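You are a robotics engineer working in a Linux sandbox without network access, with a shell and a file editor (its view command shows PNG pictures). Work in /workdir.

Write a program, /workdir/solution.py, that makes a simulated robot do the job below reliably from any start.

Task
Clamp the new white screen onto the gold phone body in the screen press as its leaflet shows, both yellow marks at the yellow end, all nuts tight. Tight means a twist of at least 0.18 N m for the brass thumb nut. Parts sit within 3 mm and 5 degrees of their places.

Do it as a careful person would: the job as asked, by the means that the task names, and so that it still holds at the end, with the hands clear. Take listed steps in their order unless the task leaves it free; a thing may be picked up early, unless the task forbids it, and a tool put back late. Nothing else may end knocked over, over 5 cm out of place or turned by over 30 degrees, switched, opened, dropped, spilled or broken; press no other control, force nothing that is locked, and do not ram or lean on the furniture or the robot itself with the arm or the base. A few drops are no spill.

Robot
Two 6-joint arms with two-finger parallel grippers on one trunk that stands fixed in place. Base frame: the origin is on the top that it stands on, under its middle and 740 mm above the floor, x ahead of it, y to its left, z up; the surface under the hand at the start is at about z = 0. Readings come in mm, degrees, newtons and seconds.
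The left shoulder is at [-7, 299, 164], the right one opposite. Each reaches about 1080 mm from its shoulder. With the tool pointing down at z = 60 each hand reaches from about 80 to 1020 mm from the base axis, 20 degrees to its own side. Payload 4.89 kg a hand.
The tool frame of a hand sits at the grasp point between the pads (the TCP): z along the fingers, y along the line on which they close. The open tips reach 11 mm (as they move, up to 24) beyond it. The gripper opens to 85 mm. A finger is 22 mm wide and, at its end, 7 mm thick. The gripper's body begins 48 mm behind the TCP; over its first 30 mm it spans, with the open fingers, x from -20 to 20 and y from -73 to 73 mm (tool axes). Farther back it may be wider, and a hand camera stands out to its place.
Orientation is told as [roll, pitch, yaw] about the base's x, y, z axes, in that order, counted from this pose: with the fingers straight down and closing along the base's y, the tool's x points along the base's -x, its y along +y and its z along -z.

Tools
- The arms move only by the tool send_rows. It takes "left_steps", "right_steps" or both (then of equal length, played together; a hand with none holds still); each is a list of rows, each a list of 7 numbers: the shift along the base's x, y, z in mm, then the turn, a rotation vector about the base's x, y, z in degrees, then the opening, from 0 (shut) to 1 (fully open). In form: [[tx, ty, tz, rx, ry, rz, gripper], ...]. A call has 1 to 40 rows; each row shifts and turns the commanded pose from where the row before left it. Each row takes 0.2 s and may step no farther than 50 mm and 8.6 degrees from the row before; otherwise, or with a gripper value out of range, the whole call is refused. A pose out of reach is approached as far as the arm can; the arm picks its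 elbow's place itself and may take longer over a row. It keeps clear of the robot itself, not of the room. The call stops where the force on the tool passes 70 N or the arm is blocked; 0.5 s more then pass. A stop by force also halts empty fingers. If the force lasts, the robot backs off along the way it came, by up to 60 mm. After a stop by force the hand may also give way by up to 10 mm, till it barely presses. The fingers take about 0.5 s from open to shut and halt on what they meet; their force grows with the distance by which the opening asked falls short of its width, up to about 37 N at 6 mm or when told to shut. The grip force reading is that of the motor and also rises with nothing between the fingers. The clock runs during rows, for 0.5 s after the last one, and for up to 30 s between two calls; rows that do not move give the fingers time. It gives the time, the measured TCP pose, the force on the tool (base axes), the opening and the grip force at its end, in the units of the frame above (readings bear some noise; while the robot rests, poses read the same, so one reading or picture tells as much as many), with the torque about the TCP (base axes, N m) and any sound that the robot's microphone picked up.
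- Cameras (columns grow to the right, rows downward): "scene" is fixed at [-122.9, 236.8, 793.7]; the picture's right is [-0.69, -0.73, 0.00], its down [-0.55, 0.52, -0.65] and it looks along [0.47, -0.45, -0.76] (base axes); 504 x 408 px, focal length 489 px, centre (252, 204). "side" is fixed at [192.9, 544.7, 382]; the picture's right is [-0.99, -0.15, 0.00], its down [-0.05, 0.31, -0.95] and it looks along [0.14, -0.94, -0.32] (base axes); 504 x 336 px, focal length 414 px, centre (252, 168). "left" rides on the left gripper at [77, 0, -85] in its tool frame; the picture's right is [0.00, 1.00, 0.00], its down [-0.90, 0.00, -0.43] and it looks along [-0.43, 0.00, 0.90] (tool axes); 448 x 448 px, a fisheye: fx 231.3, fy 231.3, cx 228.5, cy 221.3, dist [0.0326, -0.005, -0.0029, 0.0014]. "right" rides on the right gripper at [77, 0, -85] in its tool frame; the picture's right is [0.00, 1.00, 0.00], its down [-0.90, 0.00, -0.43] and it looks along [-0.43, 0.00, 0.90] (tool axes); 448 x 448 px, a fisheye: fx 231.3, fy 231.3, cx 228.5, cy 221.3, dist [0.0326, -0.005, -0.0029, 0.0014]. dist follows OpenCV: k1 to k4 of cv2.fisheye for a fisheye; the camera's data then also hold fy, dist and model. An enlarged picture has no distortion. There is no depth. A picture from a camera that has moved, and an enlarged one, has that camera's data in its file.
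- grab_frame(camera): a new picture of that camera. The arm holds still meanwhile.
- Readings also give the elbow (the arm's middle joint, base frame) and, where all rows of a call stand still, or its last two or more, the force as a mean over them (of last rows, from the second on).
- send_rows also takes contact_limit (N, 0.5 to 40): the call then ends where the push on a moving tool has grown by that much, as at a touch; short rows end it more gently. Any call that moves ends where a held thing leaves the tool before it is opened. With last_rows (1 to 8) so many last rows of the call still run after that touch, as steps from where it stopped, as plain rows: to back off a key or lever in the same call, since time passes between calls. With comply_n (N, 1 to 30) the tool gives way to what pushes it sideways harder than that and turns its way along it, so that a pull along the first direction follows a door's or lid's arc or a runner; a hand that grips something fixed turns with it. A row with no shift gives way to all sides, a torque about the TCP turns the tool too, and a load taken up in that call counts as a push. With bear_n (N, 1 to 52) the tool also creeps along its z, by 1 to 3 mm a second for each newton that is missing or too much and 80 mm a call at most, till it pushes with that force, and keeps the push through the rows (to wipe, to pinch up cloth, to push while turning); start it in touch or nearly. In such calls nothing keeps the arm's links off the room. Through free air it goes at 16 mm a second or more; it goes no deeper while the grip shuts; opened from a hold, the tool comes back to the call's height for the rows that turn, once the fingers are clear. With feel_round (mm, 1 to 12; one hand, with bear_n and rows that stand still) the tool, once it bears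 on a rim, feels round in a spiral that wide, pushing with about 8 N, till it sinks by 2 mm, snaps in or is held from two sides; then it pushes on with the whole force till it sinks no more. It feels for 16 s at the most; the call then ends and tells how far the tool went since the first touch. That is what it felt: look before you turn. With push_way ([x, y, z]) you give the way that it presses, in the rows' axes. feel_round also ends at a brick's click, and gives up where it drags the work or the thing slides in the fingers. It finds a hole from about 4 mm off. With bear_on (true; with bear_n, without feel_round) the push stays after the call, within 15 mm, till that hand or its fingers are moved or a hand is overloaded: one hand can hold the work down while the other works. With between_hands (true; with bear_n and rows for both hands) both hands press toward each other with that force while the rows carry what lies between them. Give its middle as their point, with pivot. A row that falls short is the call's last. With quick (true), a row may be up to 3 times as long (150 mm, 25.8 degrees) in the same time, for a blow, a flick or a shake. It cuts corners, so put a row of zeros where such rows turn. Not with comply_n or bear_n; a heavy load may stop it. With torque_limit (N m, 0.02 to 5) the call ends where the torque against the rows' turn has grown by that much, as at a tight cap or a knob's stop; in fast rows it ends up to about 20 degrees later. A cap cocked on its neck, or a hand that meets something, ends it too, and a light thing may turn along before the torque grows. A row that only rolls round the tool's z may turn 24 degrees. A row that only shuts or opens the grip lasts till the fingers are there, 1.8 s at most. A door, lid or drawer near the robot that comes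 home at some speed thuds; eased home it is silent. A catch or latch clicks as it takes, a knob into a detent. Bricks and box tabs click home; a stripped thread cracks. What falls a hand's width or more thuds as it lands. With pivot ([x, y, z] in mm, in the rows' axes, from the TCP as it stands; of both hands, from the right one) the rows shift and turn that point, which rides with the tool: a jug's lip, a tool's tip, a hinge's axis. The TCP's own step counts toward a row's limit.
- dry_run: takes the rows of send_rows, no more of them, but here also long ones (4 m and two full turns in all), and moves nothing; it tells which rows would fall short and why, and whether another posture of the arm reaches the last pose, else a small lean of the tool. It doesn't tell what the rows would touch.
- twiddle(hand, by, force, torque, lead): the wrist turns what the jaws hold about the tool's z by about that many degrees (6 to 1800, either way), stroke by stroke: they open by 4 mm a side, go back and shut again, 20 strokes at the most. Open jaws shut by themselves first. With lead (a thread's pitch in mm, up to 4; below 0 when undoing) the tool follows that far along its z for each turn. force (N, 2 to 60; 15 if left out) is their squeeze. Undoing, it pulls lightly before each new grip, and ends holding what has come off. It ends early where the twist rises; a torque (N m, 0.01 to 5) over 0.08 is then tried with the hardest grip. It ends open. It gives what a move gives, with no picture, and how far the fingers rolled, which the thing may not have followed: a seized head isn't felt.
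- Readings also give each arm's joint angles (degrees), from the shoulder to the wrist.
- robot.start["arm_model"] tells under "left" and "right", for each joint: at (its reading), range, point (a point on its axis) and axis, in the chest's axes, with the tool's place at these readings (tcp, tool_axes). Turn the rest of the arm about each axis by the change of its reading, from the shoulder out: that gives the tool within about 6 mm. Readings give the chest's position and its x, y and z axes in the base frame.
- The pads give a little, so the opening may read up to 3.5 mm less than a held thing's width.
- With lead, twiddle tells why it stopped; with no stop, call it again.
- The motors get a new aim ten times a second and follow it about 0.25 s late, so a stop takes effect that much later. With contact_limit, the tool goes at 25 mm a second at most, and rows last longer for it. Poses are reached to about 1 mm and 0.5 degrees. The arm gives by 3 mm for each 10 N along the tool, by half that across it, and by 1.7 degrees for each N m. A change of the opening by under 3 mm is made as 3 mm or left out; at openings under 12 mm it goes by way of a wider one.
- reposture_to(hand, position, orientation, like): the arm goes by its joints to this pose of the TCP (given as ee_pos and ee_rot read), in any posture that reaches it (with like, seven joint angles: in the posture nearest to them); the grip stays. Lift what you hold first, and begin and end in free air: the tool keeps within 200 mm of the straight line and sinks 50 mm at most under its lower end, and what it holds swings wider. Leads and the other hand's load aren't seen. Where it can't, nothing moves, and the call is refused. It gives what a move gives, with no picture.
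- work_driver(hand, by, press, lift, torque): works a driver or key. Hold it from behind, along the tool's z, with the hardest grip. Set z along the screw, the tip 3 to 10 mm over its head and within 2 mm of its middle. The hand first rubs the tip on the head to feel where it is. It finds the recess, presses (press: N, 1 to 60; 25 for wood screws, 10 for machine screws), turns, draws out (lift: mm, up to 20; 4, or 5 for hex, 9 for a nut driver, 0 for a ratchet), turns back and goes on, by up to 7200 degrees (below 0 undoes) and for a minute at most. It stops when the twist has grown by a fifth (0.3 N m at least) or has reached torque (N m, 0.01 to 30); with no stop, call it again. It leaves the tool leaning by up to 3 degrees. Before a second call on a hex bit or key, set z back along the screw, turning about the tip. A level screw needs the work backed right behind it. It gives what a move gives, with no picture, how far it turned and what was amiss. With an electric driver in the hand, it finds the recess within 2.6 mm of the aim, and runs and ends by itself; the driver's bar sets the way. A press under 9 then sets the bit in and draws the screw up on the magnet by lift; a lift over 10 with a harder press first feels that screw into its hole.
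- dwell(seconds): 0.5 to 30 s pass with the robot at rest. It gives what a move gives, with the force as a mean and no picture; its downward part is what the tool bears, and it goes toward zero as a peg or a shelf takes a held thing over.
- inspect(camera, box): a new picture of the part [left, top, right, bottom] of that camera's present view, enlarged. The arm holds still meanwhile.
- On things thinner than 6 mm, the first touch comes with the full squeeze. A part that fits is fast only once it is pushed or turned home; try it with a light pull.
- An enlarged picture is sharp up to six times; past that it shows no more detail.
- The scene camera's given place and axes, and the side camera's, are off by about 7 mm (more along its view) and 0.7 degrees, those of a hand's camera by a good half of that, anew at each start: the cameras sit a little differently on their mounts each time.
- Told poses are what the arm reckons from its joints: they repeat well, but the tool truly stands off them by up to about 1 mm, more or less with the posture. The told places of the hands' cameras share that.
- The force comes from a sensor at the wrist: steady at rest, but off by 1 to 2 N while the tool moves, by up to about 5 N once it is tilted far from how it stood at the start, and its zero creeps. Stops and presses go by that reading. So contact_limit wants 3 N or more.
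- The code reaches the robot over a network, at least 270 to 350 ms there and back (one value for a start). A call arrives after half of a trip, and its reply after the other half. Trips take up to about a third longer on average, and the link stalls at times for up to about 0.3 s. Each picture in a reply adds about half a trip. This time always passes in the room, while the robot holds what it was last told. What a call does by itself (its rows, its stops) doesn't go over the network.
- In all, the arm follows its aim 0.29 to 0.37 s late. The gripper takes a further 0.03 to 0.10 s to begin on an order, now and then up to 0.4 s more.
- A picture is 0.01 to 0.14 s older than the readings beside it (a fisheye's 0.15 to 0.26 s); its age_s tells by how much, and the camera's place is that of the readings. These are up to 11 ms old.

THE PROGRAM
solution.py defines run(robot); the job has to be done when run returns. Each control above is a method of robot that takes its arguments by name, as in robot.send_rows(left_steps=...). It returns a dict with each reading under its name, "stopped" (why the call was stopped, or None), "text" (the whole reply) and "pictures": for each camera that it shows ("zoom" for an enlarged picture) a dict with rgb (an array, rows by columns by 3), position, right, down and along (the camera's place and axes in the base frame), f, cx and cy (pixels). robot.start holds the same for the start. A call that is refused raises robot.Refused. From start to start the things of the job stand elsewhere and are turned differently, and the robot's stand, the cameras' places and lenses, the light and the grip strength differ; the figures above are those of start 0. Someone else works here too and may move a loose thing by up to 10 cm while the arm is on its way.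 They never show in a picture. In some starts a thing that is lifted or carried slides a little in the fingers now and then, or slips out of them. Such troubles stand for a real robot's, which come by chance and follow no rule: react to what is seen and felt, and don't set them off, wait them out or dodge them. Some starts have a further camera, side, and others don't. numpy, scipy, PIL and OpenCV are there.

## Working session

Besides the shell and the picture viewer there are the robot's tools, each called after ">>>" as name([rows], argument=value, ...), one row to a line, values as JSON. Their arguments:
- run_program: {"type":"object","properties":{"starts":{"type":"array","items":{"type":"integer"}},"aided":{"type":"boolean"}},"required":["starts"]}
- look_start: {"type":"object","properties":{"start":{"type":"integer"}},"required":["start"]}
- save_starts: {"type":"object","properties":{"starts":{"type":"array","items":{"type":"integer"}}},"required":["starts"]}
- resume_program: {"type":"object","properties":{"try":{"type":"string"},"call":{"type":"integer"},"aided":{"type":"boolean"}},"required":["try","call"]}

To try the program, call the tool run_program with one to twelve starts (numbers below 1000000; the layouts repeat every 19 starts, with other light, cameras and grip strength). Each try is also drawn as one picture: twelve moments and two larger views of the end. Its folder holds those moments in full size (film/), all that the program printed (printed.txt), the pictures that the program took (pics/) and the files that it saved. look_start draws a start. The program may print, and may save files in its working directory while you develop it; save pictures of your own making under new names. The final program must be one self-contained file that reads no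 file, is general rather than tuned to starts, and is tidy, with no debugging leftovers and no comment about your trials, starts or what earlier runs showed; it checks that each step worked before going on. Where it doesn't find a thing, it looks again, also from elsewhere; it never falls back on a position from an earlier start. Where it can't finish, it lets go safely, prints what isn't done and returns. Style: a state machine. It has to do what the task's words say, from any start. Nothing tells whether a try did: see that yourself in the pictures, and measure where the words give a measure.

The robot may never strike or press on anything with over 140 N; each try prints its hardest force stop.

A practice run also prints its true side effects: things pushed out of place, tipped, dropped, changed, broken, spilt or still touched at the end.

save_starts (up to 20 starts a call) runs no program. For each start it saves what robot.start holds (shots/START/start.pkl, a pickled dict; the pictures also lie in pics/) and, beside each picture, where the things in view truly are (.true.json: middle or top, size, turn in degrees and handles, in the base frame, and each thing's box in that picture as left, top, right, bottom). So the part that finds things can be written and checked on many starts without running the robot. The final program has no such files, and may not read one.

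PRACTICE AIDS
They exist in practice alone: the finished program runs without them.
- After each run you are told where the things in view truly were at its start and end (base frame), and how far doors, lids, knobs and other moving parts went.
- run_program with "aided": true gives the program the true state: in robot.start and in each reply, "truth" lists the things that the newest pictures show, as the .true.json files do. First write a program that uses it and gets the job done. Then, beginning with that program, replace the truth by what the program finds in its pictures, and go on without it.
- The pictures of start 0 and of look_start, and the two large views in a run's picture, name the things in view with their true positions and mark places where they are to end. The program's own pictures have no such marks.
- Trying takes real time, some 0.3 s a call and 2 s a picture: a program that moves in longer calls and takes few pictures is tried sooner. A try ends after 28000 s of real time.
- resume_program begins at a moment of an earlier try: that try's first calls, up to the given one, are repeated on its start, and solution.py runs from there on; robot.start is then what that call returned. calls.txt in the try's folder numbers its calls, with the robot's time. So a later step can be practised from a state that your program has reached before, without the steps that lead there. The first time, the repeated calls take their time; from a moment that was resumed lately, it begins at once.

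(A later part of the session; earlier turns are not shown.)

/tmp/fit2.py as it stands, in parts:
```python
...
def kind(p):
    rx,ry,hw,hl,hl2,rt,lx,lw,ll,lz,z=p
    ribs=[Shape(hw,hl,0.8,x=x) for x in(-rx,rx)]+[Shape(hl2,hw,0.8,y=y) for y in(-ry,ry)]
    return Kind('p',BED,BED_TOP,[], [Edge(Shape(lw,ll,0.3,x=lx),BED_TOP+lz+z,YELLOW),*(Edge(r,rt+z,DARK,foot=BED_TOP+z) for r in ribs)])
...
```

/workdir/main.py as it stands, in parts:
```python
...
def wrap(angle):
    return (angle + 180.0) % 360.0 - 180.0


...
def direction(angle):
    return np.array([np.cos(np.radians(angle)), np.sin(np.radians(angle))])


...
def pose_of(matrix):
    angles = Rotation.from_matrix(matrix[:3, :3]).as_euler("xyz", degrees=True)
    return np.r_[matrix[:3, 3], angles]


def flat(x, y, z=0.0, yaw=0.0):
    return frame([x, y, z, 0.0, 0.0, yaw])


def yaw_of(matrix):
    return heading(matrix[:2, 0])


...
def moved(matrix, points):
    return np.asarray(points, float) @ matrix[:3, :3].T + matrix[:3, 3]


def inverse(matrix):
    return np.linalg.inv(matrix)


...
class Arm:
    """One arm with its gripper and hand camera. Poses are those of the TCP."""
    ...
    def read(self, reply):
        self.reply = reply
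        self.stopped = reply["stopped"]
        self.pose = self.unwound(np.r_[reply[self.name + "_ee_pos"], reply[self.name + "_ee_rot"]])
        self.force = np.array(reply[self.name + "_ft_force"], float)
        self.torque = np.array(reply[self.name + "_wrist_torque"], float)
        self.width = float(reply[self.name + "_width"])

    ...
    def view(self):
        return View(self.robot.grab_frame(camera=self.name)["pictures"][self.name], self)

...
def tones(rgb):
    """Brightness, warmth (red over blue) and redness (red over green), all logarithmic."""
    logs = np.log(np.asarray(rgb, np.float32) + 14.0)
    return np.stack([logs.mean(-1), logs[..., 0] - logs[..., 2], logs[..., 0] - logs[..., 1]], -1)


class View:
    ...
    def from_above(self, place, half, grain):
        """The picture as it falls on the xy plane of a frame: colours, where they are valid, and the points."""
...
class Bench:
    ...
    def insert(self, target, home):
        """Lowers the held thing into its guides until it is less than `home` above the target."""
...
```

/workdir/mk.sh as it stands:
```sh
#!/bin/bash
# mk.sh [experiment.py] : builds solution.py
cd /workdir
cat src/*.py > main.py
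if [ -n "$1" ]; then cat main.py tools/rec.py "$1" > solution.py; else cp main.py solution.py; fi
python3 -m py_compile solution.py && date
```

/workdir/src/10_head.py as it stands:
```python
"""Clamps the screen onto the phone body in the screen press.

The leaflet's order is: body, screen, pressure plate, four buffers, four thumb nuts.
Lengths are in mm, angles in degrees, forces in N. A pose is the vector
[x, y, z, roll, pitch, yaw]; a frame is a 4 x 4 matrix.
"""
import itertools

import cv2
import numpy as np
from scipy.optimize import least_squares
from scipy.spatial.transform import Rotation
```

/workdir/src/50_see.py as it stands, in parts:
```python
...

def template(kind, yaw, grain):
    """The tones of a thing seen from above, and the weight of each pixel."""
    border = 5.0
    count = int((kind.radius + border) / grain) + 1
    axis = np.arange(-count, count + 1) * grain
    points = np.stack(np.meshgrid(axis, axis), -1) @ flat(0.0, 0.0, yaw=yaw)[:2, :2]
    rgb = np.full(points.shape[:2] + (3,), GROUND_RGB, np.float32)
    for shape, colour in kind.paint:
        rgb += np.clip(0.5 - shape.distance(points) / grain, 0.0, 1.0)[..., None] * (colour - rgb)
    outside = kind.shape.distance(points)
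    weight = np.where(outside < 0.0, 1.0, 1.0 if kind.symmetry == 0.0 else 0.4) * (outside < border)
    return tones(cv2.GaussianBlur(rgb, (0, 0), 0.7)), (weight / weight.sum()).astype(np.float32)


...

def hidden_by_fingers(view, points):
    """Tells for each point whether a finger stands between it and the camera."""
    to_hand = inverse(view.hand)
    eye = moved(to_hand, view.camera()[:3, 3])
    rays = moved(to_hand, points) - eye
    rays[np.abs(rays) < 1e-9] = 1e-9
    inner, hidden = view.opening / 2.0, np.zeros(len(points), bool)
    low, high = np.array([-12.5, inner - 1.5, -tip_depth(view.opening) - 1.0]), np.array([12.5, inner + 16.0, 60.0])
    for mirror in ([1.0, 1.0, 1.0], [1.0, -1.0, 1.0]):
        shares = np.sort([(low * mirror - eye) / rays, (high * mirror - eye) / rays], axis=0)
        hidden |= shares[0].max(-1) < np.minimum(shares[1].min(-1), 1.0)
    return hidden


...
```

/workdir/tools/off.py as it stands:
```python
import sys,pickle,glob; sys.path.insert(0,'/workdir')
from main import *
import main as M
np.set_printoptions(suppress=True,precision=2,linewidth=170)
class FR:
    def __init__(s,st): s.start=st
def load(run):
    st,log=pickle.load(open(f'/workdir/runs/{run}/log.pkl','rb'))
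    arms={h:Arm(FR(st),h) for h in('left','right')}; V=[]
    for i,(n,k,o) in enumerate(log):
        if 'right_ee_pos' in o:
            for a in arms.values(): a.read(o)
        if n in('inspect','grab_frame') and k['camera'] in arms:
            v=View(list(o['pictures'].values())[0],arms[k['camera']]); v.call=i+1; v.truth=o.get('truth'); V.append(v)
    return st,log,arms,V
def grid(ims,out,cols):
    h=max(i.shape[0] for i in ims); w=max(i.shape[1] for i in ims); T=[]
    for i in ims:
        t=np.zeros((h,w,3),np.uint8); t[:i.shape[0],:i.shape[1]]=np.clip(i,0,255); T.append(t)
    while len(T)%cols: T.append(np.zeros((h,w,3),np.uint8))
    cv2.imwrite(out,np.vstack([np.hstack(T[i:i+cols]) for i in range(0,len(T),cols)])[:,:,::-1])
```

```bash
cd /workdir && cp -r src /tmp/src_old && cat > src/25_things.py <<'E'


# ---------------------------------------------------------------- the things of the job

class Shape:
    """A level rectangle with rounded corners; a disc if the rounding is as large as it can be."""

    def __init__(self, half_x, half_y, rounding=0.0, x=0.0, y=0.0):
        self.half = np.array([half_x, half_y])
        self.rounding = rounding
        self.middle = np.array([x, y])

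    def distance(self, points):
        """Distance from the outline, below 0 inside."""
        over = np.abs(points[..., :2] - self.middle) - self.half + self.rounding
        return np.linalg.norm(np.maximum(over, 0.0), axis=-1) + np.minimum(over.max(-1), 0.0) - self.rounding

    def outline(self):
        """Points on the straight sides (of a disc: all round) and the outward normals there."""
        if self.rounding >= self.half.max():
            normals = direction(np.linspace(0.0, 360.0, 24 if self.rounding < 6.0 else 60, endpoint=False)).T
            return self.middle + self.rounding * normals, normals
        points, normals = [], []
        for axis, sign in itertools.product((0, 1), (-1.0, 1.0)):
            normal, along = sign * np.eye(2)[axis], np.eye(2)[1 - axis]
            span = self.half[1 - axis] - self.rounding - 1.2
            for offset in np.linspace(-span, span, int(0.8 * span) + 2):
                points.append(self.middle + self.half[axis] * normal + offset * along)
                normals.append(normal)
        return np.array(points), np.array(normals)


def disc(radius, x=0.0, y=0.0):
    return Shape(radius, radius, radius, x, y)


class Edge:
    """An outline at height z, inside which the picture has more of the tone than outside (None: another colour).

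    With a foot, the outline is that of a block of one colour: where the camera
    sees the block's wall, the edge in the picture lies at the height of the foot.
    """

    def __init__(self, shape, z, tone, foot=None):
        points, normals = shape.outline()
        self.points = np.c_[points, np.full(len(points), z)]
        self.normals = np.c_[normals, np.zeros(len(points))]
        self.tone = tone
        self.foot = z if foot is None else foot


@dataclass(eq=False)
class Kind:
    """What a thing looks like and how it is held. Its frame lies in its underside, x toward the yellow end."""

    name: str
    shape: Shape
    face: float                 # height of what the camera sees
    paint: tuple = ()           # outlines and their colours
    edges: tuple = ()
    glossy: Shape = None        # where the colour depends on the light
    symmetry: float = 360.0     # the least turn after which it looks the same; 0 if it is round
    rests_at: float = 0.0       # height at which it is laid out
    blocks: tuple = ()          # outlines and heights of what stands in a hand's way
    width: float = 0.0          # what the fingers hold
    waist: float = 0.0          # height of the middle of that
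    tips: float = 2.5           # how high the fingertips stay
    play: float = 0.0           # how far off its middle it may be held
    tipped: "Kind" = None       # what a quarter turn makes of a thing that has fallen over

    def __post_init__(self):
        self.blocks = self.blocks or [(self.shape, self.face + 1.0)]
        self.width = self.width or 2.0 * self.shape.half[1]
        self.radius = float(np.linalg.norm(self.shape.half - self.shape.rounding) + self.shape.rounding)
        self.small = self.radius < 20.0
        self.upright = self.tipped.upright if self.tipped else self

    def corners(self, margin=0.0):
        x, y = self.shape.half + margin
        return np.array([[sx * x, sy * y, self.face] for sx in (-1, 1) for sy in (-1, 1)])


LIGHT, DARK = (0.33, 0.33, 0.33), (-0.33, -0.33, -0.33)
YELLOW, RED, GREEN = (0.3, 0.7, -1.0), (1.0, -0.5, -0.5), (-1.0, 1.0, 0.0)
NOT_WARM, NOT_RED = (-1.0, 0.0, 1.0), (-1.0, 0.5, 0.5)
MAT_RGB, PLATE_RGB, MARK_RGB, HOLE_RGB = (105, 120, 135), (165, 65, 62), (220, 182, 60), (35, 35, 38)
ORANGE_RGB, BRASS_RGB = (205, 105, 58), (180, 140, 62)

BED_TOP = 14.0
RIB_TOP = 17.0
PLATE_TOP = 32.4
STUD_TOP = 57.0
THREAD_PITCH = 1.0
STUDS = np.array([[50.0, 46.0], [-50.0, -46.0], [50.0, -46.0], [-50.0, 46.0]])

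BED, LABEL = Shape(85.0, 64.5, 5.0), Shape(7.0, 30.0, 0.3, x=76.55)
RIBS = [Shape(2.45, 14.9, 0.8, x=x) for x in (-64.1, 64.1)] + [Shape(14.9, 2.45, 0.8, y=y) for y in (-32.1, 32.1)]
PRESS = Kind(
    "screen press", BED, BED_TOP,
    paint=[(BED, (135, 135, 142)), (LABEL, (200, 168, 58)), *((rib, (60, 58, 58)) for rib in RIBS)],
    edges=[Edge(LABEL, BED_TOP + 0.2, YELLOW), *(Edge(rib, RIB_TOP - 0.7, DARK, BED_TOP + 0.7) for rib in RIBS)],
    blocks=[(BED, BED_TOP), (Shape(12.0, 87.0), 6.0), *((disc(7.0, *stud), STUD_TOP) for stud in STUDS)])

MARK = Shape(4.7, 13.8, 0.5, x=52.55)
CASE, INSIDE = Shape(61.0, 29.0, 8.0), Shape(58.3, 26.25, 4.0)
BATTERY, STRIP = Shape(31.7, 22.2, 0.5, x=-11.35), Shape(3.6, 16.75, 0.3, x=-51.45)
BODY = Kind(
    "gold phone body", CASE, 6.8,
    paint=[(CASE, (225, 200, 160)), (INSIDE, (90, 88, 92)), (Shape(14.0, 25.0, x=38.0), (120, 118, 115)),
           (BATTERY, (64, 62, 60)), (STRIP, (75, 120, 85)), (MARK, MARK_RGB)],
    edges=[Edge(INSIDE, 6.8, DARK), Edge(BATTERY, 6.8, DARK), Edge(STRIP, 6.8, GREEN), Edge(MARK, 6.8, YELLOW)],
    blocks=[(CASE, 7.1)], tips=1.8, play=27.0)

GLASS, DISPLAY = Shape(59.4, 27.35, 7.0), Shape(44.25, 24.35)
SCREEN = Kind(
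    "new white screen", GLASS, 3.0,
    paint=[(GLASS, (235, 232, 225)), (DISPLAY, (70, 70, 72)), (MARK, MARK_RGB)],
    edges=[Edge(GLASS, 3.0, LIGHT), Edge(DISPLAY, 3.0, DARK), Edge(MARK, 3.0, YELLOW)],
    glossy=DISPLAY, rests_at=13.0, tips=-1.3, play=27.0)

REST = Kind("screen rest", Shape(55.0, 20.0), 12.0)

SHEET, KNOB, HOLES = Shape(63.9, 57.9), disc(14.0), [disc(3.88, *stud) for stud in STUDS]
PLATE = Kind(
    "red pressure plate", SHEET, 9.0,
    paint=[(SHEET, PLATE_RGB), (KNOB, (85, 62, 60)), *((hole, HOLE_RGB) for hole in HOLES)],
    edges=[Edge(SHEET, 9.0, RED), *(Edge(hole, 9.0, NOT_RED) for hole in HOLES)],
    symmetry=180.0, blocks=[(SHEET, 9.0), (KNOB, 33.0)], width=28.0, tips=12.0)

BUFFER = Kind(
    "orange buffer", disc(8.0), 16.0,
    paint=[(disc(8.0), ORANGE_RGB), (disc(3.5), (70, 42, 35))],
    edges=[Edge(disc(8.0), 16.0, None), Edge(disc(3.5), 16.0, NOT_WARM)],
    symmetry=0.0, waist=8.0, play=4.5)

LYING_BUFFER = Kind(
    "orange buffer", Shape(8.0, 8.0), 9.0,
    paint=[(Shape(8.0, 8.0), (140, 70, 42)), (Shape(8.0, 5.5), ORANGE_RGB)],
    symmetry=180.0, blocks=[(Shape(8.0, 8.0), 16.0)], waist=8.0, tips=1.0, tipped=BUFFER)

WHEEL, BORE = disc(12.75), disc(3.27)
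NUT = Kind(
    "brass thumb nut", disc(12.5), 14.0,
    paint=[(WHEEL, BRASS_RGB), (BORE, HOLE_RGB)],
    edges=[Edge(WHEEL, 13.8, None), Edge(BORE, 13.8, NOT_WARM)],
    symmetry=0.0, waist=9.0)

LYING_NUT = Kind(
    "brass thumb nut", Shape(7.0, 12.5, x=-2.0), 14.0,
    paint=[(Shape(5.0, 12.5), (110, 85, 42)), (Shape(5.0, 8.0), BRASS_RGB), (Shape(2.0, 7.0, x=-7.0), (140, 108, 50))],
    blocks=[(Shape(7.0, 12.5, x=-2.0), 25.0)], waist=12.5, tipped=NUT)

FLIPPED_NUT = Kind(
    "brass thumb nut", disc(12.5), 10.0, paint=NUT.paint,
    edges=[Edge(WHEEL, 9.8, None), Edge(BORE, 13.8, NOT_WARM)],
    symmetry=0.0, blocks=NUT.blocks, waist=5.0, tips=1.0, tipped=LYING_NUT)

PARTS = (BODY, SCREEN, PLATE, BUFFER, NUT)
FALLEN = {BUFFER: [LYING_BUFFER], NUT: [LYING_NUT]}
E
python3 - <<'E'
import re
p='/workdir/src/10_head.py'; s=open(p).read()
s=s.replace("import itertools\n","import itertools\nfrom dataclasses import dataclass\n"); open(p,'w').write(s)

p='/workdir/src/50_see.py'; s=open(p).read()
a=s.index("def template("); b=s.index("def hidden_by_fingers")
s=s[:a]+'''def template(kind, yaw, grain, ground):
    """The tones of a thing seen from above on a ground of that colour, and the weight of each pixel."""
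    border = 5.0
    count = int((kind.radius + border) / grain) + 1
    axis = np.arange(-count, count + 1) * grain
    points = np.stack(np.meshgrid(axis, axis), -1) @ flat(0.0, 0.0, yaw=yaw)[:2, :2]
    rgb = np.full(points.shape[:2] + (3,), ground, np.float32)
    for shape, colour in kind.paint:
        rgb += np.clip(0.5 - shape.distance(points) / grain, 0.0, 1.0)[..., None] * (colour - rgb)
    outside = kind.shape.distance(points)
    weight = np.where(outside < 0.0, 1.0, 1.0 if kind.small else 0.4) * (outside < border)
    if kind.glossy:
        weight[kind.glossy.distance(points) < 0.0] = GLOSS_WEIGHT
    return tones(cv2.GaussianBlur(rgb, (0, 0), 0.7)), (weight / weight.sum()).astype(np.float32)


def search(view, kind, around, span, grain, yaws=None, least=0.45):
    """Places within a span round a frame where the picture looks like the thing: (score, frame), best first."""
    if yaws is None:
        yaws = np.arange(0.0, kind.symmetry, 10.0 if kind.small else 6.0) if kind.symmetry else [0.0]
    half = span + kind.radius + 5.0
    rgb, valid, points = view.from_above(around @ flat(0.0, 0.0, kind.face), (half, half), grain)
    if not valid.any():
        return []
    ground = PLATE_RGB if kind.small and around[2, 3] > PLATE_TOP - 8.0 else MAT_RGB
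    emphasis = np.float32([0.6 if kind.small else 1.0, 1.0, 1.4])
    image, valid = tones(rgb) * emphasis, valid.astype(np.float32)
    layers = np.dstack([image, (image ** 2).sum(-1)])
    best, best_yaw = np.full(valid.shape, -1.0), np.zeros(valid.shape)
    for yaw in yaws:
        pattern, weight = template(kind, yaw, grain, ground)
        pattern = pattern * emphasis
        pattern -= (pattern * weight[..., None]).sum((0, 1))
        shared = sum(cv2.filter2D(image[..., c], -1, pattern[..., c] * weight) for c in range(3))
        means = cv2.filter2D(layers, -1, weight)
        spread = means[..., 3] - (means[..., :3] ** 2).sum(-1) + ((pattern ** 2).sum(-1) * weight).sum()
        score = 2.0 * shared / spread * (cv2.filter2D(valid, -1, weight) > 0.85)
        best_yaw[score > best] = yaw
        best = np.maximum(best, score)
    best[np.abs(moved(inverse(around), points)[..., :2]).max(-1) > span] = -1.0
    found = []
    while best.max() > least and len(found) < 30:
        at = np.unravel_index(best.argmax(), best.shape)
        place = around @ flat(*moved(inverse(around), points[at])[:2], yaw=best_yaw[at])
        found.append((float(best[at]), place))
        best[np.linalg.norm(points - points[at], axis=-1) < 1.6 * kind.shape.half.min()] = -1.0
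    return found


'''+s[b:]
s=s.replace("def template(","GLOSS_WEIGHT = 0.1\n\n\ndef template(",1)
open(p,'w').write(s)
E
./mk.sh && cat > /tmp/a.py <<'E'
import sys; sys.path.insert(0,'/workdir/tools')
from off import *
import os
runs=[r for r in ['017_start1','017_start2']+[f'019_start{i}' for i in range(3,9)]]
D=[]
for run in runs:
    st,log,arms,V=load(run)
    tr=[t for l in log[:30] for t in (l[2].get('truth') or [])]+list(st.get('truth') or [])
    t=[t for t in tr if t['name']=='new white screen']
    if not t: print(run,'no truth'); continue
    b=[t for t in tr if t['name']=='gold phone body']
    D.append((run,V[:4],np.array(t[0]['centre']),t[0]['yaw'],np.array(b[0]['centre'])))
for gw in (1.0,0.3,0.1,0.03):
    M.GLOSS_WEIGHT=gw
    for run,V,c,yaw,b in D:
        tr=[];junk=[];bod=[]
        for v in V:
            ang=pose_of(v.hand)[5]; mid=v.arm.base+360*direction(ang)
            for s,p in search(v,SCREEN,flat(*mid,13,ang),300,3.5):
                o=p[:2,3]-v.arm.base
                if np.linalg.norm(p[:2,3]-c[:2])<15: tr.append((round(s,2),round(wrap(yaw_of(p)-yaw-90))))
                elif np.linalg.norm(p[:2,3]-b[:2])<25: bod.append(round(s,2))
                elif np.linalg.norm(o)<600 and np.linalg.norm(p[:2,3]-c[:2])>40: junk.append(round(s,2))
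        print(gw,run,tr,'body',max(bod+[0]),'junk',sorted(junk)[::-1][:3])
E
python3 /tmp/a.py
```

```text
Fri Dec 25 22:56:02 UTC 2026
1.0 017_start1 [(0.92, 2), (0.76, 0), (0.7, 3)] body 0.73 junk [0.69, 0.52, 0.52]
1.0 017_start2 [(0.93, 2), (0.71, 0), (0.71, 3)] body 0.73 junk [0.68, 0.52, 0.52]
1.0 019_start3 [(0.91, -3), (0.49, 1), (0.94, -2)] body 0.74 junk [0.67, 0.54, 0.51]
1.0 019_start4 [(0.87, 3), (0.74, 1), (0.51, -2)] body 0.76 junk [0.66, 0.54, 0.52]
1.0 019_start5 [(0.87, 1), (0.71, -1), (0.89, 2)] body 0.72 junk [0.64, 0.52, 0.5]
1.0 019_start6 [(0.81, 0), (0.79, 2), (0.91, 0), (0.74, 3)] body 0.73 junk [0.71, 0.52, 0.5]
1.0 019_start7 [(0.89, 1), (0.49, -1), (0.92, 2)] body 0.75 junk [0.7, 0.52, 0.51]
1.0 019_start8 [(0.66, -1), (0.75, -3), (0.47, 0)] body 0.76 junk [0.66, 0.55, 0.52]
0.3 017_start1 [(0.91, 2), (0.81, 0), (0.75, 3)] body 0.68 junk [0.63, 0.51, 0.5]
0.3 017_start2 [(0.92, 2), (0.75, 0), (0.78, 3)] body 0.66 junk [0.62, 0.5, 0.5]
0.3 019_start3 [(0.9, -3), (0.61, 1), (0.92, -2)] body 0.68 junk [0.63, 0.53, 0.5]
0.3 019_start4 [(0.88, -3), (0.77, 1), (0.62, -2)] body 0.74 junk [0.62, 0.52, 0.52]
0.3 019_start5 [(0.88, 1), (0.73, -1), (0.89, 2)] body 0.67 junk [0.6, 0.53, 0.51]
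0.3 019_start6 [(0.83, 0), (0.81, 2), (0.9, 0), (0.78, 3)] body 0.66 junk [0.64, 0.54, 0.53]
0.3 019_start7 [(0.9, 1), (0.58, -1), (0.92, 2)] body 0.69 junk [0.65, 0.51, 0.51]
0.3 019_start8 [(0.71, -1), (0.77, -3), (0.59, 0)] body 0.73 junk [0.61, 0.55, 0.51]
0.1 017_start1 [(0.88, 2), (0.82, 0), (0.76, 3)] body 0.59 junk [0.55, 0.54, 0.53]
0.1 017_start2 [(0.91, 2), (0.75, 0), (0.81, 3)] body 0.57 junk [0.54, 0.54, 0.53]
0.1 019_start3 [(0.88, -3), (0.72, 1), (0.89, -2)] body 0.58 junk [0.54, 0.53, 0.53]
0.1 019_start4 [(0.87, -3), (0.73, 1), (0.71, -2)] body 0.69 junk [0.54, 0.54, 0.54]
0.1 019_start5 [(0.87, 1), (0.69, -1), (0.87, 2)] body 0.58 junk [0.55, 0.54, 0.52]
0.1 019_start6 [(0.84, 0), (0.82, 2), (0.88, 0), (0.79, 3)] body 0.56 junk [0.57, 0.55, 0.54]
0.1 019_start7 [(0.9, 1), (0.68, -1), (0.9, 2)] body 0.59 junk [0.54, 0.53, 0.53]
0.1 019_start8 [(0.73, -1), (0.74, -3), (0.7, 0)] body 0.66 junk [0.55, 0.54, 0.53]
0.03 017_start1 [(0.85, 2), (0.82, 0), (0.77, 3)] body 0.58 junk [0.62, 0.6, 0.59]
0.03 017_start2 [(0.88, 2), (0.73, 0), (0.82, 3)] body 0.57 junk [0.6, 0.6, 0.6]
0.03 019_start3 [(0.85, -3), (0.81, 1), (0.86, -2)] body 0.55 junk [0.6, 0.6, 0.59]
0.03 019_start4 [(0.84, -3), (0.68, 1), (0.78, -2)] body 0.65 junk [0.61, 0.59, 0.59]
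0.03 019_start5 [(0.85, 1), (0.65, -1), (0.85, 2)] body 0.55 junk [0.59, 0.59, 0.58]
0.03 019_start6 [(0.84, 0), (0.81, 2), (0.85, 0), (0.8, 3)] body 0.59 junk [0.59, 0.59, 0.59]
0.03 019_start7 [(0.89, 1), (0.75, -1), (0.88, 2)] body 0.52 junk [0.61, 0.6, 0.59]
0.03 019_start8 [(0.74, -1), (0.71, -3), (0.78, 0)] body 0.6 junk [0.61, 0.59, 0.59]
```

```bash
cd /workdir && cat > /tmp/a.py <<'E'
import sys; sys.path.insert(0,'/workdir/tools')
from off import *
st,log,arms,V=load('023_start1')
cp=pickle.load(open('/workdir/runs/017_start1/cp_150.pkl','rb'))
a=arms['right']; a.told_mount=cp[0]['told_mount']; a.mount_error=cp[0]['mount_error']
print([(v.call,v.lens.get('model')) for v in V])
ims=[]
for v,(p,K) in zip(V[:4],[(flat(324,-206),(BUFFER,LYING_BUFFER,NUT,LYING_NUT))]*2+[(flat(379,-452),(NUT,LYING_NUT,BUFFER,LYING_BUFFER))]*2):
    rgb,ok,pts=v.from_above(p@flat(0,0,10),(30,30),0.2); ims.append(rgb)
    for k in K:
        f=search(v,k,p,32,0.7,least=0.3)
        print(v.call,k.name,bool(k.tipped),[(round(s,2),pose_of(q)[[0,1,5]].round(1).tolist()) for s,q in f[:2]])
grid(ims,'/tmp/a.png',4)
for v in V[4:]:
    ang=pose_of(v.hand)[5]; mid=a.base+300*direction(ang)
    for k in (BUFFER,LYING_BUFFER,NUT,LYING_NUT):
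        f=search(v,k,flat(*mid,0,ang),300,1.5,least=0.6)
        print(v.call,k.name[-6:],bool(k.tipped),[(round(s,2),*q[:2,3].round().astype(int).tolist()) for s,q in f[:9] if np.linalg.norm(q[:2,3]-a.base)<600])
print([(t['name'][-3:],t['centre'],t['yaw'],t['tilt']) for t in V[-2].truth if t['name'][-3:] in('nut','fer')])
E
time python3 /tmp/a.py
```

```text
Traceback (most recent call last):
  File "/tmp/a.py", line 3, in <module>
    st,log,arms,V=load('023_start1')
                  ~~~~^^^^^^^^^^^^^^
  File "/workdir/tools/off.py", line 9, in load
    arms={h:Arm(FR(st),h) for h in('left','right')}; V=[]
            ~~~^^^^^^^^^^
  File "/workdir/main.py", line 252, in __init__
    self.lens = robot.start["pictures"][name]
                ~~~~~~~~~~~~~~~~~~~~~~~^^^^^^
KeyError: 'left'

real	0m0.591s
user	0m0.710s
sys	0m0.055s
```

View /tmp/a.png

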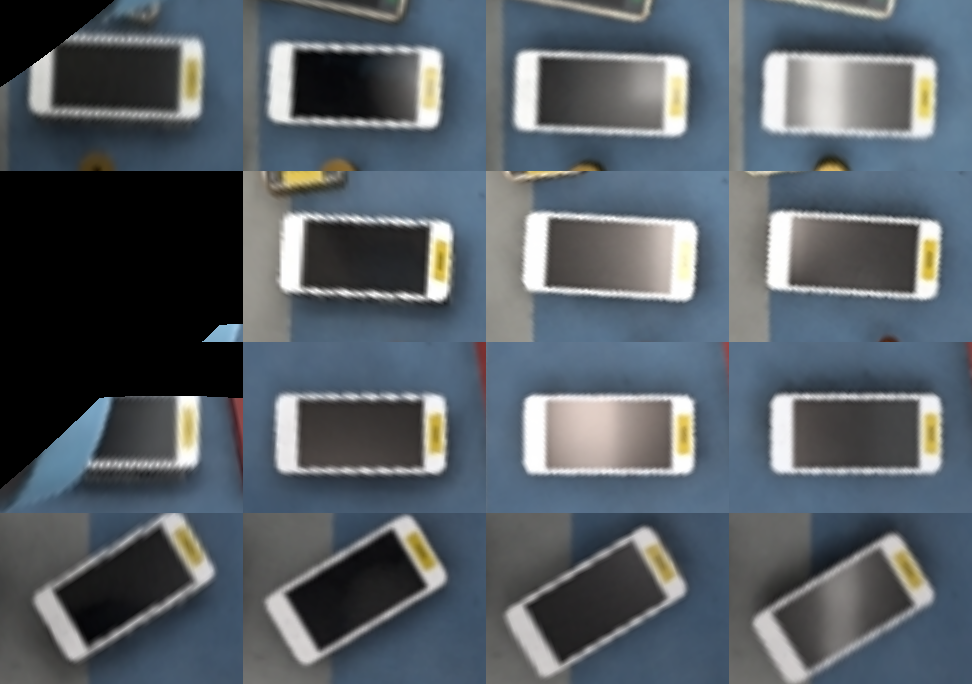

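```bash
cd /workdir && python3 - <<'E'
p='/workdir/tools/off.py'; s=open(p).read()
s=s.replace('''def load(run):
    st,log=pickle.load(open(f'/workdir/runs/{run}/log.pkl','rb'))
    arms={h:Arm(FR(st),h) for h in('left','right')}; V=[]
''','''def load(run,cp=None):
    st,log=pickle.load(open(f'/workdir/runs/{run}/log.pkl','rb')); V=[]
    cps=[f'/workdir/runs/{cp}'] if cp else sorted(glob.glob(f'/workdir/runs/{run}/cp_*.pkl'),key=lambda f:int(f.split('_')[-1][:-4]))[-1:]
    if cps:
        a=Arm.__new__(Arm); vars(a).update(pickle.load(open(cps[0],'rb'))[0]); a.read(st); arms={'right':a}
    else: arms={h:Arm(FR(st),h) for h in('left','right')}
''')
open(p,'w').write(s)
E
sed -i "s#load('023_start1')#load('023_start1','017_start1/cp_150.pkl')#" /tmp/a.py; time python3 /tmp/a.py
```

```text
[(11, None), (13, None), (24, None), (26, None), (28, 'fisheye'), (30, 'fisheye'), (32, 'fisheye'), (34, 'fisheye'), (36, 'fisheye')]
11 orange buffer False [(0.81, [324.7, -208.1, 0.0])]
11 orange buffer True [(0.96, [324.7, -207.4, 130.0])]
11 brass thumb nut False [(0.53, [324.7, -207.4, 0.0])]
11 brass thumb nut True [(0.72, [323.3, -208.8, -140.0])]
13 orange buffer False [(0.81, [324.0, -206.7, 0.0])]
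13 orange buffer True [(0.96, [324.7, -207.4, 130.0])]
13 brass thumb nut False [(0.53, [323.3, -206.0, 0.0])]
13 brass thumb nut True [(0.72, [322.6, -208.1, -140.0])]
24 brass thumb nut False [(0.57, [381.1, -454.1, 0.0])]
24 brass thumb nut True [(0.93, [381.1, -454.1, -100.0]), (0.36, [370.6, -449.9, 90.0])]
24 orange buffer False [(0.61, [379.7, -452.0, 0.0])]
24 orange buffer True [(0.68, [379.0, -451.3, 160.0]), (0.34, [391.6, -454.1, 170.0])]
26 brass thumb nut False [(0.59, [381.8, -454.1, 0.0])]
26 brass thumb nut True [(0.92, [381.8, -454.8, -100.0]), (0.33, [372.0, -449.2, 80.0])]
26 orange buffer False [(0.62, [379.7, -452.7, 0.0])]
26 orange buffer True [(0.7, [380.4, -452.7, 170.0]), (0.3, [393.0, -455.5, 170.0])]
28 buffer False [(0.64, 394, -357)]
28 buffer True [(0.66, 393, -352)]
28 mb nut False [(0.82, 247, -452), (0.78, 317, -375), (0.72, 380, -454)]
28 mb nut True [(0.82, 392, -350), (0.75, 247, -452), (0.74, 316, -372), (0.7, 381, -453)]
30 buffer False [(0.77, 397, -348), (0.7, 327, -217), (0.64, 381, -454)]
30 buffer True [(0.82, 396, -344), (0.77, 323, -211), (0.73, 379, -451)]
30 mb nut False [(0.87, 460, -392), (0.85, 249, -450), (0.79, 319, -374), (0.7, 381, -454), (0.69, 397, -346), (0.67, 325, -213)]
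30 mb nut True [(0.9, 381, -454), (0.88, 325, -213), (0.86, 398, -347), (0.75, 247, -450), (0.74, 460, -390), (0.72, 317, -372)]
32 buffer False [(0.87, 399, -344), (0.78, 328, -212), (0.77, 426, -134), (0.69, 159, -314), (0.62, 383, -455)]
32 buffer True [(0.91, 397, -344), (0.86, 325, -209), (0.82, 425, -129), (0.74, 154, -314), (0.72, 382, -457)]
32 mb nut False [(0.9, 461, -391), (0.88, 320, -373), (0.85, 251, -449), (0.77, 383, -455), (0.74, 326, -211), (0.7, 399, -344), (0.68, 425, -131), (0.66, 159, -314)]
32 mb nut True [(0.88, 383, -456), (0.88, 325, -211), (0.87, 159, -313), (0.85, 427, -131), (0.84, 399, -346), (0.74, 318, -372), (0.74, 248, -450), (0.74, 461, -391)]
34 buffer False [(0.89, 327, -206), (0.87, 427, -129), (0.8, 399, -340), (0.7, 159, -310)]
34 buffer True [(0.93, 325, -208), (0.88, 427, -129), (0.85, 399, -344), (0.75, 156, -312)]
34 mb nut False [(0.8, 462, -387), (0.8, 252, -446), (0.78, 321, -370), (0.74, 384, -454), (0.71, 327, -206), (0.68, 399, -342), (0.66, 427, -129), (0.64, 158, -311)]
34 mb nut True [(0.86, 159, -312), (0.85, 397, -341), (0.82, 327, -206), (0.81, 425, -129), (0.75, 250, -449), (0.73, 463, -390), (0.72, 384, -454), (0.71, 321, -372), (0.71, 432, -23)]
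36 buffer False [(0.81, 424, -125), (0.79, 325, -203), (0.69, 159, -306), (0.68, 397, -337)]
36 buffer True [(0.87, 327, -205), (0.85, 426, -128), (0.74, 400, -342), (0.73, 157, -312)]
36 mb nut False [(0.77, 321, -366), (0.73, 326, -203), (0.69, 384, -451), (0.67, 425, -126), (0.65, 251, -441), (0.65, 399, -338), (0.64, 158, -307)]
36 mb nut True [(0.86, 325, -205), (0.85, 397, -338), (0.85, 159, -308), (0.84, 425, -127), (0.74, 320, -369), (0.71, 384, -451), (0.64, 251, -441)]
[('fer', [324.0, -207.0, 7.0], 39.0, 90), ('fer', [397.0, -343.0, 8.0], 137.0, 0), ('fer', [154.0, -311.0, 8.0], 162.0, 0), ('fer', [425.0, -129.0, 8.0], -67.0, 0), ('nut', [319.0, -371.0, 7.0], 108.0, 0), ('nut', [247.0, -448.0, 7.0], 4.0, 0), ('nut', [461.0, -389.0, 7.0], 13.0, 0), ('nut', [382.0, -452.0, 12.0], 174.0, 90)]
real	0m21.513s
user	0m21.284s
sys	0m0.404s
```

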